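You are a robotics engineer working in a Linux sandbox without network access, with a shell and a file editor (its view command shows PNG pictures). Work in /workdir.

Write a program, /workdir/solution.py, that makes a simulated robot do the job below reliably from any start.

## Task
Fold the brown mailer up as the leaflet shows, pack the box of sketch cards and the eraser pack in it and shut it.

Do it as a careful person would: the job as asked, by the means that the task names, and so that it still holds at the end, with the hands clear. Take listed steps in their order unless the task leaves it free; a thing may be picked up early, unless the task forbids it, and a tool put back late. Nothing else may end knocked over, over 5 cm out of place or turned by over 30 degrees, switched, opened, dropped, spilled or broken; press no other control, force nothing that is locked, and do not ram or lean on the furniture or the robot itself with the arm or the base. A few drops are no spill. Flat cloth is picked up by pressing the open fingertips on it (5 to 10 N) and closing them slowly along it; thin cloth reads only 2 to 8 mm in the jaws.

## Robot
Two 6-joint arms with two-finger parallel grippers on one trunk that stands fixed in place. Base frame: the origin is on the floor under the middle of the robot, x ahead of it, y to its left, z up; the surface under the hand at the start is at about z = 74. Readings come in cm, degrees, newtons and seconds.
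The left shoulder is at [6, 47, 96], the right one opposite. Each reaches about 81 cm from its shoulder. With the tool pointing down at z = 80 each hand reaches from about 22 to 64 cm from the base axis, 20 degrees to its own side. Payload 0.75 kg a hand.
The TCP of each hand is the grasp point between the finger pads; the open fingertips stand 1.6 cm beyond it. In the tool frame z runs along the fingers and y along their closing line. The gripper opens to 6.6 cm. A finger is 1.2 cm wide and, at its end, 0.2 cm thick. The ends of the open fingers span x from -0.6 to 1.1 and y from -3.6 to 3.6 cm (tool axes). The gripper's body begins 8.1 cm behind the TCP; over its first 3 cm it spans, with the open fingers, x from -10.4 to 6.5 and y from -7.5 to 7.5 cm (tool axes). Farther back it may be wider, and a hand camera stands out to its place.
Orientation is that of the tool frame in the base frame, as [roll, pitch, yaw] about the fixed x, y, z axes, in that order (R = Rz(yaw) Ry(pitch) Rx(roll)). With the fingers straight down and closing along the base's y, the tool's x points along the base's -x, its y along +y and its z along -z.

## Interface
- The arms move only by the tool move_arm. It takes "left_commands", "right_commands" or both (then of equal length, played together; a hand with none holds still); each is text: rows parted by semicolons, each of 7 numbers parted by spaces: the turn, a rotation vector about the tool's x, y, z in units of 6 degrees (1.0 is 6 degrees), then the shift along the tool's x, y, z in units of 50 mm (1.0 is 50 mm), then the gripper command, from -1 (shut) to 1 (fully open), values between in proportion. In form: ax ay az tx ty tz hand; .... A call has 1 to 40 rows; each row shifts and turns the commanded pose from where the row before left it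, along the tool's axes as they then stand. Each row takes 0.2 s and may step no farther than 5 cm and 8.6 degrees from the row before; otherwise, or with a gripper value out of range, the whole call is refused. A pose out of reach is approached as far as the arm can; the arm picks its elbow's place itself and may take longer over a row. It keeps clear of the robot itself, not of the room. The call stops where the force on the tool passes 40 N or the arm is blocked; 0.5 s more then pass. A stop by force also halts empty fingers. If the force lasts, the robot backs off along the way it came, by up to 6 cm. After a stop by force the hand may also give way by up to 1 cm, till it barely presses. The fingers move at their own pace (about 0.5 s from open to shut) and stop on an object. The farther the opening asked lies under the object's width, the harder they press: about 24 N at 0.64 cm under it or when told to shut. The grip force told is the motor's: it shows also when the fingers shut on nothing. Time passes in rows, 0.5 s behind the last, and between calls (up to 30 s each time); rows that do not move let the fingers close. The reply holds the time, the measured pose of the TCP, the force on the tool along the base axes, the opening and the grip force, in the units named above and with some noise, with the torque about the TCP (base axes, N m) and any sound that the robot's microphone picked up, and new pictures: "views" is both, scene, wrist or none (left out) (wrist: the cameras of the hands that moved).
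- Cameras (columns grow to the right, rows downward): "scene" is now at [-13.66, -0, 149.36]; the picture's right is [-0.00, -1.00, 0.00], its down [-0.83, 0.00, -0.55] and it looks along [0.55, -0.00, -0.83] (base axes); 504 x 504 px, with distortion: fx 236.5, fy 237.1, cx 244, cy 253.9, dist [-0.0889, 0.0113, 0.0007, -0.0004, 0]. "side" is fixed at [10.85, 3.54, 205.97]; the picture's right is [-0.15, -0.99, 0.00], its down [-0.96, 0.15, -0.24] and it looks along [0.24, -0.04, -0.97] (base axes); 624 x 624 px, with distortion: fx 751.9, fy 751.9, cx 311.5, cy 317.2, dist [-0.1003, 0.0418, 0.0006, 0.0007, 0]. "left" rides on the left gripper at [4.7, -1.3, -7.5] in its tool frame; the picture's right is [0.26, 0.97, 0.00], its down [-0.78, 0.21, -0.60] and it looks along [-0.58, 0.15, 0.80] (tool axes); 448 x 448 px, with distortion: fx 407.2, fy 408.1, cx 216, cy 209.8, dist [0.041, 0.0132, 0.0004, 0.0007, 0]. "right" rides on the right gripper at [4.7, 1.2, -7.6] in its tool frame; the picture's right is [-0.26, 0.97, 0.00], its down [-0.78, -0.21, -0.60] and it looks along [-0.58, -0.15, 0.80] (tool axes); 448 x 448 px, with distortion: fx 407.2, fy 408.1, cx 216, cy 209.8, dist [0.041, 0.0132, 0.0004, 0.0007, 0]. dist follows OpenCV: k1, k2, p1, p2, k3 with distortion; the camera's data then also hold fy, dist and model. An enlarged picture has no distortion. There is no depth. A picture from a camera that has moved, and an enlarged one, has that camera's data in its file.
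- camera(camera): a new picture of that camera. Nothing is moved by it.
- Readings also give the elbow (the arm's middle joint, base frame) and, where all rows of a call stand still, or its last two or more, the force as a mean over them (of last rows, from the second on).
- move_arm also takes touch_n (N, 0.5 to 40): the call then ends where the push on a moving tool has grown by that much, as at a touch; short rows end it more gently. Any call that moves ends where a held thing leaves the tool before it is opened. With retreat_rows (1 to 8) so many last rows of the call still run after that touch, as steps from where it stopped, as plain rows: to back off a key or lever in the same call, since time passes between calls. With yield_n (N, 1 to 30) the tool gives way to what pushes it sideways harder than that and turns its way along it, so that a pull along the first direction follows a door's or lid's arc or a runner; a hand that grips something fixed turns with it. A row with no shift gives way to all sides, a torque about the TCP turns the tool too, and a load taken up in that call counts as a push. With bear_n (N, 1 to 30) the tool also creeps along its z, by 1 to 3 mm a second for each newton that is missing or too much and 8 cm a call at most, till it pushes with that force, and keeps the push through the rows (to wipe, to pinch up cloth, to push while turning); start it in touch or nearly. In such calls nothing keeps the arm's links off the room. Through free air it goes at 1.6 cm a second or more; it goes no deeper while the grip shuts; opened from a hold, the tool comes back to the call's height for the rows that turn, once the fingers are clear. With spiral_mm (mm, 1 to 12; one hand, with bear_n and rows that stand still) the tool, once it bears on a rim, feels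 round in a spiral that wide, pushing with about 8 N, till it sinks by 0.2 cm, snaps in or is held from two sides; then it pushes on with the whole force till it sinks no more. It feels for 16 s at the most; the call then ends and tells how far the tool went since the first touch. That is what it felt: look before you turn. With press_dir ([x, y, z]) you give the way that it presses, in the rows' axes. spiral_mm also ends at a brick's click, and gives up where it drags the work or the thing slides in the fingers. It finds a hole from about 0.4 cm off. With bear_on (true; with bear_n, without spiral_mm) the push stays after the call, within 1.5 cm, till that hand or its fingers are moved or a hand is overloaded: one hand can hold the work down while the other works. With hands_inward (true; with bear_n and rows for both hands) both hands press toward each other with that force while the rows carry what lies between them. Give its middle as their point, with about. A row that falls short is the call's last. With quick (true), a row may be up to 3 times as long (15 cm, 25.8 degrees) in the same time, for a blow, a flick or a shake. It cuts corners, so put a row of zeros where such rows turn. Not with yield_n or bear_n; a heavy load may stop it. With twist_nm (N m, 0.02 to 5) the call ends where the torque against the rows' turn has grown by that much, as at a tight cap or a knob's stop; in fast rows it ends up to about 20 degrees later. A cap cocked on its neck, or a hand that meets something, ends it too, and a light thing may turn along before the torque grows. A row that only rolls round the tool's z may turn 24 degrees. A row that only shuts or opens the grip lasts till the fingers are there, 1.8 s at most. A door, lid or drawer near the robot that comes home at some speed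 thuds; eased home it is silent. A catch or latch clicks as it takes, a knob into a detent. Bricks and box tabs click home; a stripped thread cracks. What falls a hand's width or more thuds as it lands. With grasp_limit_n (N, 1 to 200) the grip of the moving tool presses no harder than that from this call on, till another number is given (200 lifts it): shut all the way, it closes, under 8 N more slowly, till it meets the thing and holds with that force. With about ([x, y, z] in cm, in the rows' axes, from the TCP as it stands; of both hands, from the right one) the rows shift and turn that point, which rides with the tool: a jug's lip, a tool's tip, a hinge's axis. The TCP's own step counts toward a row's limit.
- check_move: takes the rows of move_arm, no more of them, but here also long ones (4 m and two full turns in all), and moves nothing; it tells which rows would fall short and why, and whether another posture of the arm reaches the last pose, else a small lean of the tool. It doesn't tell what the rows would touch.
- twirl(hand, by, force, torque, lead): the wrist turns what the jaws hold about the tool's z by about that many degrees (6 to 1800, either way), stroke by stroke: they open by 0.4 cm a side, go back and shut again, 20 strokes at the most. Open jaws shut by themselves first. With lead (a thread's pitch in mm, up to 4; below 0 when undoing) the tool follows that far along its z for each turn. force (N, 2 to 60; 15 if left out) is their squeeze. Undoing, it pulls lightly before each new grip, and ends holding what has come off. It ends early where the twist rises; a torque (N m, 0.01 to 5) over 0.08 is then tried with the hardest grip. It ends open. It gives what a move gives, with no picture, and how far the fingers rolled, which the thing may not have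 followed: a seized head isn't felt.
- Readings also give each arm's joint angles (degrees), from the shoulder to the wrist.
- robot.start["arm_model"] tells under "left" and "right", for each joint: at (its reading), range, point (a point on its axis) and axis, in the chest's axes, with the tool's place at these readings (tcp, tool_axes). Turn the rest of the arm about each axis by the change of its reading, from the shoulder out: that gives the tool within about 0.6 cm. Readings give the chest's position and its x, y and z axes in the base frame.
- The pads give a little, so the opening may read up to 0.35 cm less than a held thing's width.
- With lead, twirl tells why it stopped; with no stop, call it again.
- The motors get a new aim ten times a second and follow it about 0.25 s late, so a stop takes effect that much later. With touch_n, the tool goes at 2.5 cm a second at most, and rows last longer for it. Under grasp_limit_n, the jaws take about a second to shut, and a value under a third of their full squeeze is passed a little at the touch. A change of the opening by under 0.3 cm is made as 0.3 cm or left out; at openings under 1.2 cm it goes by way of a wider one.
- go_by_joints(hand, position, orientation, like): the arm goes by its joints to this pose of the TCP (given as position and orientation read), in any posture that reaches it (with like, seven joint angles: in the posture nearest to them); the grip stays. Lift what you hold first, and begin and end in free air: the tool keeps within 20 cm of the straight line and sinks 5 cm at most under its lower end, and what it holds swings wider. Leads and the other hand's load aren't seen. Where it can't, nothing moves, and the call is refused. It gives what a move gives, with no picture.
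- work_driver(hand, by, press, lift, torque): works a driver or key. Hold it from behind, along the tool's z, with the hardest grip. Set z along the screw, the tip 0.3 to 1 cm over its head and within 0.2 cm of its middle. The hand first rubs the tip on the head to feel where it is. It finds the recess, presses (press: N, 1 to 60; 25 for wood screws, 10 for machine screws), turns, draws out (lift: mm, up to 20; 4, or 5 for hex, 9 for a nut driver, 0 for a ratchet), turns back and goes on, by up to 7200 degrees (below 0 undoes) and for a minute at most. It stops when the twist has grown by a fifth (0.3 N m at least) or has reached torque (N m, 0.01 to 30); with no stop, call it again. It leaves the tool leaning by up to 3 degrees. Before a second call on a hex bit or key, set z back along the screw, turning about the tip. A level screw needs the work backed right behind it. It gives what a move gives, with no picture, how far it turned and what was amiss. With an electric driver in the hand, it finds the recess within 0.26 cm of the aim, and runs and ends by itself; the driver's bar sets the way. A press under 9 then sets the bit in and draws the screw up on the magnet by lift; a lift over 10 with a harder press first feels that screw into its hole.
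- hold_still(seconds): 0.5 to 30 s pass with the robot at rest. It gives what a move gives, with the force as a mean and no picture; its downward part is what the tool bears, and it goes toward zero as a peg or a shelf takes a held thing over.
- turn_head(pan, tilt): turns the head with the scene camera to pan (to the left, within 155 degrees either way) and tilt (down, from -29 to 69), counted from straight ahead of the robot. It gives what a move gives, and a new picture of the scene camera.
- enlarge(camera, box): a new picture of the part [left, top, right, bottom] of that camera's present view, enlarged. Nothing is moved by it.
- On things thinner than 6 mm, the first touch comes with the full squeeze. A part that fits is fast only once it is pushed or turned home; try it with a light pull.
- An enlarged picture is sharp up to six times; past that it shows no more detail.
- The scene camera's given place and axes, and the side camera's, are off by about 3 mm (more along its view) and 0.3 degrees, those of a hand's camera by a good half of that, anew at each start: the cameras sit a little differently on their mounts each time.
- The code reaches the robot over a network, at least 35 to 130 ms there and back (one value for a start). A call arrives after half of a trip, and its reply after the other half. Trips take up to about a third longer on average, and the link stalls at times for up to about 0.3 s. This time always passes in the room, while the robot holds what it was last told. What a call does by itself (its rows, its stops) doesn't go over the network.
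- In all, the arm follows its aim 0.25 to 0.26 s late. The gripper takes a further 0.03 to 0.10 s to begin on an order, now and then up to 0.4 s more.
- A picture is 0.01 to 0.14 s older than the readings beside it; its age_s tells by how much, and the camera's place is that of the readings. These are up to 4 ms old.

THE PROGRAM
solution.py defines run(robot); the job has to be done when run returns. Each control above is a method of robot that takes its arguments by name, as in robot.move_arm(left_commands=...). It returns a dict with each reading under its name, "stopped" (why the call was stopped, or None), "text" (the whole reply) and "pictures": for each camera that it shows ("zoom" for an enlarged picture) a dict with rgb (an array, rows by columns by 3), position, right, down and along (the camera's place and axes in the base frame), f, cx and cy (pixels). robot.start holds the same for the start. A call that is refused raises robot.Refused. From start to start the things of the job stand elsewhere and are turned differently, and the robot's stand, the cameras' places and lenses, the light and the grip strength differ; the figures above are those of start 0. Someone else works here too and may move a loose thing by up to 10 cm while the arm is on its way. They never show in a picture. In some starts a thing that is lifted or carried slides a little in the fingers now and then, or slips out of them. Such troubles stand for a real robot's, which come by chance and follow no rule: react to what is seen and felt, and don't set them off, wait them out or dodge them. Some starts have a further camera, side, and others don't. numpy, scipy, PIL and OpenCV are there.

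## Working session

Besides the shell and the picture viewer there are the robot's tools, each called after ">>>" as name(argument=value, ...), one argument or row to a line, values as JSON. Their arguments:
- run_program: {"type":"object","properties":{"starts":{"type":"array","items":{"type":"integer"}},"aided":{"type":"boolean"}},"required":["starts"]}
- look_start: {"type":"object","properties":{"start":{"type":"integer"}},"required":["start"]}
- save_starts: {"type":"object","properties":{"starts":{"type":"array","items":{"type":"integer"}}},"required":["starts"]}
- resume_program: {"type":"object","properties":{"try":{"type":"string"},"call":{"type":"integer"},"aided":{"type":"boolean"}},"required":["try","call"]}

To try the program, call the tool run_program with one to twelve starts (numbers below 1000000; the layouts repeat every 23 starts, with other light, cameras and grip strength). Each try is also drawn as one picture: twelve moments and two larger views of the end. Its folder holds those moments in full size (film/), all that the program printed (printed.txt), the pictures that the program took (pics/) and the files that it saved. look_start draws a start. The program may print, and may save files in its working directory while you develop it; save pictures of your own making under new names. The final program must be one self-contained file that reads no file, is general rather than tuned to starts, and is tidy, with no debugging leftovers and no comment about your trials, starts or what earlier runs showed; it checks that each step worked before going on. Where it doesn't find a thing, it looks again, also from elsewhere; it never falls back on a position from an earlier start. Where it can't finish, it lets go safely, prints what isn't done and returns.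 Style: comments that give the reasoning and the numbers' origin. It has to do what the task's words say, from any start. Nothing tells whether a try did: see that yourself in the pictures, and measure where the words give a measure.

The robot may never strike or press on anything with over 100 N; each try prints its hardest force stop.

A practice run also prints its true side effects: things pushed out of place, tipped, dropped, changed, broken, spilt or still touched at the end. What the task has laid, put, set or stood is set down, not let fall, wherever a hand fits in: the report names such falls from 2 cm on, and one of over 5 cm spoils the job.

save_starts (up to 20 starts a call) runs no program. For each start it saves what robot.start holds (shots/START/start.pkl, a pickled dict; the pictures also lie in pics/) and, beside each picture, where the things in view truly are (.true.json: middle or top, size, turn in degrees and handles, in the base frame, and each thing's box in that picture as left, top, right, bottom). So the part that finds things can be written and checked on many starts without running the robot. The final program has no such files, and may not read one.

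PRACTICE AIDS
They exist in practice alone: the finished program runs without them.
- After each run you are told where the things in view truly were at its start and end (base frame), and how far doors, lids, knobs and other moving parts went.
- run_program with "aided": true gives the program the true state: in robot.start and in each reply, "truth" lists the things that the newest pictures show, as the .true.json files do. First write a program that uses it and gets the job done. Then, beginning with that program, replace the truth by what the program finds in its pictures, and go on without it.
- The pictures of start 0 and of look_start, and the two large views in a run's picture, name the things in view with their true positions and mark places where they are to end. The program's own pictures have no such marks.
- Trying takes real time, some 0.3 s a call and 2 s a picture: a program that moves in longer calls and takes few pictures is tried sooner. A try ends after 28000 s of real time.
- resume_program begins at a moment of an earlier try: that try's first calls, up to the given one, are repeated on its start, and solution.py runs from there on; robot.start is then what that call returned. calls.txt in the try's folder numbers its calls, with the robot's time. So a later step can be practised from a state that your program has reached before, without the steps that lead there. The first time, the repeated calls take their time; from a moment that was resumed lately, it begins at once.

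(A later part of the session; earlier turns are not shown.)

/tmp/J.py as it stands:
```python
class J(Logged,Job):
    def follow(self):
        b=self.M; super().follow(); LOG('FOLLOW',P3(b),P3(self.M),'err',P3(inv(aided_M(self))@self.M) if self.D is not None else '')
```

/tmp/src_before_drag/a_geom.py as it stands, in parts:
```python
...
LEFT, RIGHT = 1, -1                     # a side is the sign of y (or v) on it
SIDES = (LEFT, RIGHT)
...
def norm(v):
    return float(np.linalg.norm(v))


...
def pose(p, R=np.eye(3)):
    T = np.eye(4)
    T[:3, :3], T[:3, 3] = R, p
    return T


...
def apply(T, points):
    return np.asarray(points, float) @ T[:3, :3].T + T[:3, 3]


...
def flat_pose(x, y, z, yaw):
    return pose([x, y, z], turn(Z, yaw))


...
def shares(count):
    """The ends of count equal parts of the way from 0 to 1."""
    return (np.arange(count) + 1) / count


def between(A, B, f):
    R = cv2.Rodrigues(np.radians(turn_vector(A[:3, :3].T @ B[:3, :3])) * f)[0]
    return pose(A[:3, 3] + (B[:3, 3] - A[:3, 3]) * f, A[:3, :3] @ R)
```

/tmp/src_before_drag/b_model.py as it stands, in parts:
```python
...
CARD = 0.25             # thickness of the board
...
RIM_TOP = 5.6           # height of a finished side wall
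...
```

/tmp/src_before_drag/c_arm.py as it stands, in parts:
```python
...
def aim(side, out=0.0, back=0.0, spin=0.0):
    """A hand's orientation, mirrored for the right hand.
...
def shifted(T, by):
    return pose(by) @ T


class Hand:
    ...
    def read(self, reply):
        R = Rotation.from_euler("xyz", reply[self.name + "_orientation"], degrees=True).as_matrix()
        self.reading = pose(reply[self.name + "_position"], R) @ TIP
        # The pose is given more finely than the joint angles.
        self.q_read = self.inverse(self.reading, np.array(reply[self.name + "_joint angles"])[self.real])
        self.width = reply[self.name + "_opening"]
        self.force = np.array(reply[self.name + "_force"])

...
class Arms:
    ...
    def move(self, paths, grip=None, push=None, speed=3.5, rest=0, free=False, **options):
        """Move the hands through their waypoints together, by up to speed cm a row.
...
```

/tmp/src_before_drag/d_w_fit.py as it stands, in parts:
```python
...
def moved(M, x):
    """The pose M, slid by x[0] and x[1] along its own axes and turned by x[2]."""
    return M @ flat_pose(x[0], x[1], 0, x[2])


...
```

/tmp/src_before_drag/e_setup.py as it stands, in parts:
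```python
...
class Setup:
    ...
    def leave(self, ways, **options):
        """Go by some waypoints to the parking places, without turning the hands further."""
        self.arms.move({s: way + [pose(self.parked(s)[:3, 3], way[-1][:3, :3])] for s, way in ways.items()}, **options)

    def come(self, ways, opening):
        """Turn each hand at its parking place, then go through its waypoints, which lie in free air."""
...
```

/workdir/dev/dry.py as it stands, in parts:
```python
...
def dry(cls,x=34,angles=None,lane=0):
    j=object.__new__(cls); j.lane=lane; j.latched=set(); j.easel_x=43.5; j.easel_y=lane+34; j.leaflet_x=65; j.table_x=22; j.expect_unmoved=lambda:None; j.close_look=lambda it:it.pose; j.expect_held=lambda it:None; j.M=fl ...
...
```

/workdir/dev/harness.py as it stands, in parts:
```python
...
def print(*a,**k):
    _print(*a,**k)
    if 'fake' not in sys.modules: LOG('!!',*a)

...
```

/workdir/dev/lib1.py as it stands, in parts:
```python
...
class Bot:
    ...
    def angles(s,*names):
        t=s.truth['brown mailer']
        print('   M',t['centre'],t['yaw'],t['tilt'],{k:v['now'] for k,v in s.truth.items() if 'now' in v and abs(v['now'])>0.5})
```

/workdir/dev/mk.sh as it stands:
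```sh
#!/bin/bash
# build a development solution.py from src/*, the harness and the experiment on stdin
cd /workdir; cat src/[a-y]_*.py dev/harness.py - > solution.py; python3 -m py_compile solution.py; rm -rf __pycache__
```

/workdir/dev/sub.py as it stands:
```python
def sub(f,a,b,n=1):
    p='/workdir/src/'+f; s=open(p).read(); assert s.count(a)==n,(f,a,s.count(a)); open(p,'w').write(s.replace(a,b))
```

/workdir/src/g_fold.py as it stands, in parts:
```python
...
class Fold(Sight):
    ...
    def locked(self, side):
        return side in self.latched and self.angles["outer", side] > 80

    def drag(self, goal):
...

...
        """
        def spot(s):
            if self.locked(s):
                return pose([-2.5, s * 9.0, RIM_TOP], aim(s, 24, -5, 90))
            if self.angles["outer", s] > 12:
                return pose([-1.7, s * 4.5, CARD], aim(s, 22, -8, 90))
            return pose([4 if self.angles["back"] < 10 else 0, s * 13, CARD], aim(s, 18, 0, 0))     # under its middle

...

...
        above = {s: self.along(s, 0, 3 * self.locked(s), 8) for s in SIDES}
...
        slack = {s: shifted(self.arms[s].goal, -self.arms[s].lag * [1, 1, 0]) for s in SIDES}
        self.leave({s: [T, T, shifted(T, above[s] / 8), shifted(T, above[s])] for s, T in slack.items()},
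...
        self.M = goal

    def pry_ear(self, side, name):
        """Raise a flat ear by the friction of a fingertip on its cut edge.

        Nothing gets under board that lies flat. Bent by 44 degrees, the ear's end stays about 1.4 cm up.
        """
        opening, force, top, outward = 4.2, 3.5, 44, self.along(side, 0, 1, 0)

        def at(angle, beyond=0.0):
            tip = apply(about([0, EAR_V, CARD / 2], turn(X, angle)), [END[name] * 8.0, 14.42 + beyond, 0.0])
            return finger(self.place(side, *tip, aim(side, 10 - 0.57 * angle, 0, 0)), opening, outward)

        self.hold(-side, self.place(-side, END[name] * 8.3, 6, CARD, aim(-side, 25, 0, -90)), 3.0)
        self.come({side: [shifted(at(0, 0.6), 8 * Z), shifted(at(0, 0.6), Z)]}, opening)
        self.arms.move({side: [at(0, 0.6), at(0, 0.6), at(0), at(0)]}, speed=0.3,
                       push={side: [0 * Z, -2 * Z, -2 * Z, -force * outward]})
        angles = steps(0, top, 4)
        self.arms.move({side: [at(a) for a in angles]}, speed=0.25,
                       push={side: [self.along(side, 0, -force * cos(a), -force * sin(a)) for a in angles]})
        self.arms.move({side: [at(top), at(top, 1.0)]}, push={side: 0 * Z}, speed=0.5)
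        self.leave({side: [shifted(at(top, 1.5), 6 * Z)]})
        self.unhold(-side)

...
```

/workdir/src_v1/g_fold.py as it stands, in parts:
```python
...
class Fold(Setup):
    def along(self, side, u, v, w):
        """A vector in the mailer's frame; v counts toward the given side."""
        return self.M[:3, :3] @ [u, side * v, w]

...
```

```bash
cd /workdir; grep -E "RESULT|!!|LOOK" runs/091*/log.txt | sed 's/{.*}//' | cut -c1-150
```

```text
LOOK #70 t138 (38.49 -3.73 -10.3) err (0.07 -0.02 0.1) tilt 0 misfit [1.6] 
RESULT 7 7 0.5  left want [-2.23  4.62] got [-1.09  4.35] right want [8.62 1.17] got [7.35 1.23]
LOOK #76 t149 (38.13 -3.75 -9.2) err (0.01 -0.02 0.0) tilt 0 misfit [1.9] 
RESULT 7 7 0.5  left want [-3.15  0.38] got [-0.59  0.1 ] right want [0. 0.] got [-0.1   0.02]
LOOK #83 t161 (37.82 -3.51 -11.0) err (0.02 0.02 -0.3) tilt 0 misfit [3.3] 
RESULT 7 7 0.5  left want [0. 0.] got [0.06 0.05] right want [-3.1  0.7] got [-0.72  0.19]
LOOK #89 t172 (38.85 -3.95 -6.7) err (0.01 0.03 -0.2) tilt 0 misfit [3.6] 
RESULT 7 7 0.5  left want [ 0. -0.] got [0.11 0.  ] right want [ 3.15 -0.41] got [ 2.03 -0.3 ]
LOOK #95 t183 (39.35 -3.89 -8.9) err (-0.01 0.00 -0.2) tilt 0 misfit [1.7] 
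RESULT 7 7 0.5  left want [ 3.12 -0.56] got [ 0.97 -0.15] right want [0. 0.] got [ 0.   -0.02]
LOOK #103 t197 (39.04 -3.93 -2.0) err (-0.05 -0.04 -0.0) tilt 0 misfit [2.8] 
RESULT 7 7 0.5  left want [-2.8   0.66] got [-1.82  0.58] right want [1.2  0.35] got [1.29 0.29]
LOOK #110 t209 (36.54 -3.77 -2.4) err (0.03 -0.05 -0.0) tilt 0 misfit [1.5] 
RESULT 7 7 0.5  left want [-3.  0.] got [-2.39  0.13] right want [-3.  0.] got [-2.6   0.14]
LOOK #118 t222 (39.44 -3.62 -2.6) err (0.02 -0.03 -0.1) tilt 0 misfit [0.9] 
RESULT 7 7 0.5  left want [3. 0.] got [2.94 0.13] right want [3. 0.] got [2.85 0.14]
LOOK #126 t235 (39.57 -0.91 -3.1) err (0.02 -0.02 -0.2) tilt 0 misfit [1.0] 
RESULT 7 7 0.5  left want [0. 3.] got [0.23 2.67] right want [0. 3.] got [0.03 2.68]
LOOK #134 t248 (39.73 -3.63 -2.4) err (0.02 -0.02 -0.2) tilt 0 misfit [1.8] 
RESULT 7 7 0.5  left want [ 0. -3.] got [ 0.01 -2.67] right want [ 0. -3.] got [ 0.31 -2.69]
LOOK #142 t262 (39.86 -3.74 -10.0) err (0.02 -0.01 0.0) tilt 0 misfit [3.3] 
RESULT 7 7 0.5  left want [ 2.16 -0.98] got [ 1.77 -0.81] right want [-2.34 -0.4 ] got [-1.63 -0.44]
LOOK #148 t273 (40.07 -3.74 -2.7) err (-0.00 -0.03 -0.0) tilt 0 misfit [4.1] 
RESULT 7 7 0.5  left want [-2.2   0.89] got [-1.35  0.68] right want [2.32 0.5 ] got [1.89 0.32]
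```

```bash
cd /workdir; cp -r src /tmp/src_before_drag; python3 - <<'EOF'
exec(open('dev/sub.py').read())
s=open('src/g_fold.py').read()
a=s.index('    def drag(self, goal):'); b=s.index('    def pry_ear(')
new='''    def drag(self, goal):
        """Move the mailer to the pose goal, with a hand pressed on each side of it.

        It is first slid and then turned between the hands: about a fingertip that stands still it hardly turns.
        """
        def spot(s):
            if self.locked(s):
                return pose([-2.5, s * 9.0, RIM_TOP], aim(s, 24, -5, 90))
            if self.angles["outer", s] > 12:
                return pose([-1.7, s * 4.5, CARD], aim(s, 22, -8, 90))
            return pose([4 if self.angles["back"] < 10 else 0, s * 13, CARD], aim(s, 18, 0, 0))     # under its middle

        def at(s, M):
            """Over the flat blank the hands need not turn with it."""
            return M @ spot(s) if self.angles["front"] > 30 else pose((M @ spot(s))[:3, 3], spot(s)[:3, :3])

        middle, press = (spot(LEFT) + spot(RIGHT))[:3, 3] / 2, -7 * Z
        slid = shifted(self.M, apply(goal, middle) - apply(self.M, middle))
        above = {s: self.along(s, 0, 3 * self.locked(s), 8) for s in SIDES}
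        self.come({s: [shifted(at(s, self.M), f * above[s]) for f in (1, 1 / 8)] for s in SIDES}, 0)
        self.arms.move({s: [at(s, self.M)] * 2 for s in SIDES}, push={s: [0 * Z, press] for s in SIDES}, speed=0.5)
        for A, B in ((self.M, slid), (slid, goal)):
            way = {s: (at(s, B) - at(s, A))[:3, 3] for s in SIDES}
            # The table's friction, some 3 N, would hold the soft arms back by a centimetre.
            self.arms.move({s: [at(s, between(A, B, f)) for f in shares(4)] for s in SIDES}, speed=0.8,
                           push={s: press + 3 * way[s] / max(1, norm(way[s])) for s in SIDES})
        slack = {s: shifted(self.arms[s].goal, -self.arms[s].lag * [1, 1, 0]) for s in SIDES}
        self.leave({s: [T, T, shifted(T, above[s] / 8), shifted(T, above[s])] for s, T in slack.items()},
                   push={s: [press, 0 * Z] for s in SIDES})
        self.M = goal

'''
open('src/g_fold.py','w').write(s[:a]+new+s[b:])
EOF
cat src/h_pack.py
```

```text
# ---------------------------------------------------------------------------
# Moving the two things that are to be packed
# ---------------------------------------------------------------------------

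# The outermost corners of a hand, from its fingertips: the fingers' rail, the two cameras and the wrist.
BODY = np.array([(x, y * way, z) for way in SIDES for x, y, z in (
    (1.9, 7.5, -8.9), (-1.9, 7.5, -8.9), (-10.5, 2.2, -11.2), (-11.7, 2.2, -13.7), (6.4, 2.4, -9.8),
    (0, 3.8, -16), (3.8 * way, 0, -22), (0, 3.8, -22))])
WRIST = 21.55                           # from the fingertips to the wrist's axis, by the arm model
REACH = 58.5                            # from a shoulder to its wrist, short of a stretched elbow
PACKING_LEAN = -14                      # keeps the hand's camera off the open lid
CARRY = 1.2                             # things travel so low that a slip does no harm


def fingers(opening):
    """The outer corners of the fingers: at their tips, and where they are thickest."""
    return np.array([(x, (y + opening / 2) * way, z) for way in SIDES for x, y, z in (
        (0, 0.2, 0), (2, 2.4, -5.3), (-2.3, 2.4, -5.3))])


def item_grip(yaw, lean):
    """The hand's pose in the frame of a thing on the table; it takes it 0.8 cm above the table."""
    return pose([0, 0, 0.8], turn(Z, yaw) @ aim(LEFT, 0, lean, 180))


def viewpoint(T):
    """From here the hand's camera has in view what the fingers are to touch at T."""
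    return T @ pose([1.5, 0, -5])


def toppling(A, toward):
    """The drag on the top of a thing that stands on its edge at A which lays it flat."""
    return 3 * A[:3, 1] * np.sign(A[:3, 1] @ toward)


class Pack(Fold):
    """Takes the things out of the blank's way, and later into the tray."""

    def leeway(self, side, poses, opening=OPEN):
        """How well a hand can follow the poses: the least of its margins, each about in cm."""
        hand = self.arms[side]
        q = hand.posture(poses[0])
        least = np.inf
        for T in poses:
            if any(norm((T - B)[:3, 3]) < 4 and norm(turn_vector(T[:3, :3].T @ B[:3, :3])) < 10 for B in hand.barred):
                return 0.0
            q = hand.inverse(T, q)
            P, F, wrist = apply(T, BODY), apply(T, fingers(opening)), apply(T, -WRIST * Z)
            forearm = wrist + 10 * unit(hand.points[1] + 30 * Z - wrist) - 3 * Z
            u, v, w = apply(inv(self.M), P).T
            height = 22 if self.angles["back"] > 10 else 0                          # of the open lid
            least = min(least, np.minimum(q - hand.limits[:, 0], hand.limits[:, 1] - q).min() / 4,
                        q[4] / 4 - 1,                                               # a straight wrist flips over
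                        REACH + 1.5 - norm(wrist - hand.points[1]),
                        P[:, 2].min() - TABLE - 1,
                        np.maximum(P[:, 0] - PLATE_X, P[:, 2] - PLATE_TOP).min() + 0.8,
                        np.maximum(F[:, 0] - PLATE_X, F[:, 2] - PLATE_TOP).min(),
                        np.hypot(P[:, 0] - 6, np.abs(P[:, 1]) - 47).min() - 8,      # the arms' own feet
                        self.room(np.vstack([P, F, forearm])) + 0.5,
                        np.maximum.reduce([np.abs(u - HALF_U) - 2, np.abs(v) - 13, w - height]).min())
        return least

    def carry_way(self, A, B, yaw):
        """A thing's poses from A to B, turning by yaw; it first goes sideways where the easel is in the way."""
        corner = np.array([self.easel_x - 9, self.easel_y - 10])
        a, b = A[:2, 3], B[:2, 3]
        round_easel = a[0] > corner[0] > b[0] and np.interp(self.easel_x, (b[0], a[0]), (b[1], a[1])) > corner[1] + 3
        via = np.array([corner[0], min(a[1], corner[1] + 3)]) if round_easel else (a + b) / 2
        # The turn comes late, away from whatever stands where the thing lay.
        return [flat_pose(*blend(f, [(0, *a), (0.4, *via), (0.8, *b)]), TABLE + CARRY,
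                          yaw_of(A) + yaw * max(0, (f - 0.3) / 0.7)) for f in np.linspace(0, 1, 11)]

    def on_wall(self, T):
        """Whether the open fingers, on their way down to T, would meet the tray's walls."""
        u, v, _ = np.abs(apply(inv(self.M) @ T, fingers(OPEN))).T
        return bool(self.latched) and np.maximum(u - HALF_U, v - HALF_V).min() < 0.5

    def plan(self, item, B, grips, packing=False):
        """The best grip and way to take a thing to B; None if there is none.

        Either end may be ahead; unless it is for packing, the thing may also arrive slewed.
        """
        A, best = item.pose, (np.inf, None)
        for yaw, lean in grips:
            G = item_grip(yaw, lean)
            T = A @ G
            if self.on_wall(T) or self.leeway(item.side, [shifted(viewpoint(T), 5 * Z), viewpoint(T), T]) < 1.5:
                continue
            for slew in (0,) if packing else (0, 45, -45, 90):
                least = (yaw_of(B) + slew - yaw_of(A) + 90) % 180 - 90
                for turned in (least, least - 180, least + 180):
                    way = self.carry_way(A, B, turned)
                    cost = abs(turned) / 60 + abs(lean) / 10 + abs(slew) / 4 + 0.5 * (yaw % 180 > 0)
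                    if packing and (way[-1] @ G)[:3, 0] @ B[:3, 0] < 0:
                        continue            # the hand fits into the tray only the one way round
                    if not packing and norm(A[:2, 3] - B[:2, 3]) < 3 and abs(turned) < 15:
                        continue            # this would change nothing
                    if cost < best[0]:
                        margin = min(self.leeway(item.side, [W @ G for W in way]),
                                     self.room(np.vstack([apply(W, CORNERS * item.size) for W in way[1:]])) + 1)
                        cost += 3 * max(0, 3.5 - margin)
                        if margin > 1.5 and cost < best[0]:
                            best = cost, (G, way)
        return best[1]

    def pick(self, item, G):
        """Take a thing with the grip G; on the way down, the hand's sideways miss is made good."""
        side, hand = item.side, self.arms[item.side]
        self.come({side: [shifted(viewpoint(item.pose @ G), 5 * Z), viewpoint(item.pose @ G)]}, OPEN)
        T = self.close_look(item) @ G
        self.arms.move({side: [shifted(T, 3.5 * Z), shifted(T, 1.8 * Z)]}, speed=0.8, rest=1)
        T = shifted(T, hand.lag * [1, 1, 0])
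        self.arms.move({side: [shifted(T, 1.5 * Z), T]}, speed=0.5, rest=1)
        if hand.lag[2] < -0.5:
            raise Trouble("a finger came down on %s" % item.name)
        self.arms.move({}, grip={side: 0}, grasp_limit_n=12)        # light cartons: half the full squeeze
        self.held_width = item.size[1] if abs(G[1, 1]) > 0.5 else item.size[0]
        self.expect_held(item)
        self.arms.carrying = side

    def expect_held(self, item):
        """The pads give by up to 0.35 cm."""
        if abs(self.arms[item.side].width - self.held_width) > 0.45:
            self.arms.carrying = None
            raise Trouble("%s is not in the fingers" % item.name)

    def put(self, item, T, spare=OPEN):
        """Set a held thing down with the hand at T, open the fingers by spare, and go."""
        side = item.side
        self.arms.move({side: [T, T]}, push={side: [0 * Z, -2 * Z]}, speed=0.5, rest=1)
        self.arms.carrying = None
        self.arms.move({}, grip={side: min(OPEN, self.arms[side].width + spare)}, push={side: 0 * Z},
                       grasp_limit_n=200, rest=2)
        self.leave({side: [T @ pose(-2.5 * Z), T @ pose(-11 * Z)]})

    def slide(self, item, by):
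        """Drag a thing that cannot be taken, with the shut fingertips on its top."""
        side, top = item.side, apply(item.pose, item.shape(item.on_edge)[2] * Z)
        away = np.degrees(np.arctan2(*(top - self.arms[side].points[1])[1::-1]))

        def way(R):
            T = pose(top, R)
            return [shifted(viewpoint(T), 4 * Z), viewpoint(T), T, shifted(T, by)]

        ways = [way(turn(Z, away + bearing) @ aim(side, 0, -lean, spin))
                for lean in (0, 15, -15, 28, 40) for bearing in (0, -25, 25) for spin in (0, 90, 180, -90)]
        margins = [min(3.0, self.leeway(side, poses, 0)) for poses in ways]
        if max(margins) < 1:
            raise Trouble("%s is out of reach" % item.name)
        *above, first, last = ways[int(np.argmax(margins))]
        self.come({side: above}, 0)
        self.close_look(item)
        self.arms.move({side: [shifted(first, 0.5 * Z), first, first]}, push={side: [0 * Z, 0 * Z, -5 * Z]}, speed=0.6)
        self.arms.move({side: last}, speed=0.6)
        self.unhold(side)

    def slide_inside(self, item):
        """Drag a thing that lies amiss in the tray to its place; the other hand keeps the tray from going along."""
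        A = inv(self.M) @ item.pose
        side, by = LEFT if A[1, 3] > 0 else RIGHT, [*item.goes, CARD] - A[:3, 3]
        if item.on_edge:
            by = toppling(A, -A[:3, 3])
        first = pose(apply(A, item.shape(item.on_edge)[2] * Z), aim(side, 15, -16, 90))     # clear of lid and walls
        self.hold_rim(-side, -2, 8.95)
        self.hold(side, self.M @ first, force=5)
        self.arms.move({side: self.M @ shifted(first, by)}, speed=0.6)
        self.unhold(side)
        self.unhold(-side)

    def waiting_place(self, item):
        """Where a thing is out of the way of the blank and the hands, and handy for packing."""
        x, y, yaw = item.waits
        outline = np.vstack(outlines_of(frames_of(self.M, self.angles)))
        beside = item.side * outline[np.abs(outline[:, 0] - x) < 8, 1]
        y = item.side * max(item.side * (y + self.lane), beside.max(initial=0) + 5.5)
        return flat_pose(max(x, self.table_x + 4), y, TABLE, yaw)

    def set_aside(self, item):
        """Take a thing to its waiting place, or first get it to where and how it can be taken."""
        at = item.pose[:3, 3]
        by_tray = self.latched and norm(at - self.M[:3, 3]) < 18
        # It has more room away from the tray, or else toward the middle of the hand's range.
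        freer = unit(at - self.M[:3, 3] if by_tray else [40, item.side * 16, TABLE] - at)
        if item.on_edge:
            return self.slide(item, toppling(item.pose, freer))
        yaws = range(0, 360, 90 if item.size[0] < OPEN - 0.6 else 180)
        grips = [(yaw, lean) for yaw in yaws for lean in (0, -15, 15, -30, 30)]
        plan = self.plan(item, self.waiting_place(item), grips)
        if plan is None:
            return self.slide(item, 7 * freer)
        G, way = plan
        self.pick(item, G)
        self.arms.move({item.side: [W @ G for W in way]}, speed=2)
        self.expect_held(item)
        self.put(item, shifted(way[-1] @ G, -CARRY * Z))

    def pack(self, item):
        """Carry a thing low to the side of the tray, over its wall, and down to its floor."""
        side, inside = item.side, self.M @ pose([*item.goes, CARD])
        if self.in_tray(item.pose):
            return self.slide_inside(item)
        grips = [(0, PACKING_LEAN), (180, PACKING_LEAN)]
        plan = None if item.on_edge else self.plan(item, self.M @ pose([-2, side * 17, 0]), grips, packing=True)
        if plan is None:
            return self.set_aside(item)
        G, way = plan
        beside, inside = way[-1] @ G, inside @ item_grip(0, PACKING_LEAN)
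        entry = shifted(inside, self.along(side, 0.2 - item.goes[0], 0, 0))       # midway between front wall and lid
        # It passes 2 cm over the wall, as it may have slid down in the fingers by one.
        over = [shifted(beside, (RIM_TOP + 2.1 - CARRY) * Z)] + [shifted(entry, (RIM_TOP + h) * Z) for h in (1.9, 0.2)]
        self.pick(item, G)
        self.arms.move({side: [W @ G for W in way]}, speed=2)
        self.expect_held(item)
        self.expect_unmoved()
        self.arms.move({side: over + [shifted(entry, 3 * Z), shifted(inside, 1.5 * Z)]}, speed=1.3)
        self.expect_held(item)
        if self.arms[side].lag[2] < -1.3:           # it has come down on a wall
            self.arms.move({side: over[::-1] + [beside]}, speed=1.5)
            raise Trouble("%s did not go in" % item.name)
        self.put(item, inside, spare=0.7)           # the open fingers have little room between the walls
```

```bash
cd /workdir; (cat /tmp/J.py; echo "def run(robot): play_stages(fresh(robot,J))") | dev/mk.sh; python3 dev/dry.py <<'EOF'
up={'back':90,'front':90}; ears={**up,**{(n+' ear',s):90 for n in('front','back') for s in SIDES}}
tray={**ears,**{(n,s):90 for n in('outer','rim','inner') for s in SIDES}}
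for M,goal in (((35.8,-5.3,-30),(34,-5.5)),((33,-.8,-31),(34,0)),((31.2,-7.1,12),(32.5,-5.5)),((37.3,9.1,-19),(34,0)),((39.6,-13.8,2),(34,-5.5))):
    j=dry(Job); j.M=flat_pose(M[0],M[1],74,M[2]); print(M); j.drag(flat_pose(*goal,74,0))
j=dry(Job,47.5,tray); j.latched=set(SIDES); j.M=moved(j.M,[0,0,8]); print('tray'); j.drag(flat_pose(39.5,0,74,0))
EOF
```

```text
(35.8, -5.3, -30)
(33, -0.8, -31)
(31.2, -7.1, 12)
(37.3, 9.1, -19)
(39.6, -13.8, 2)
tray
```

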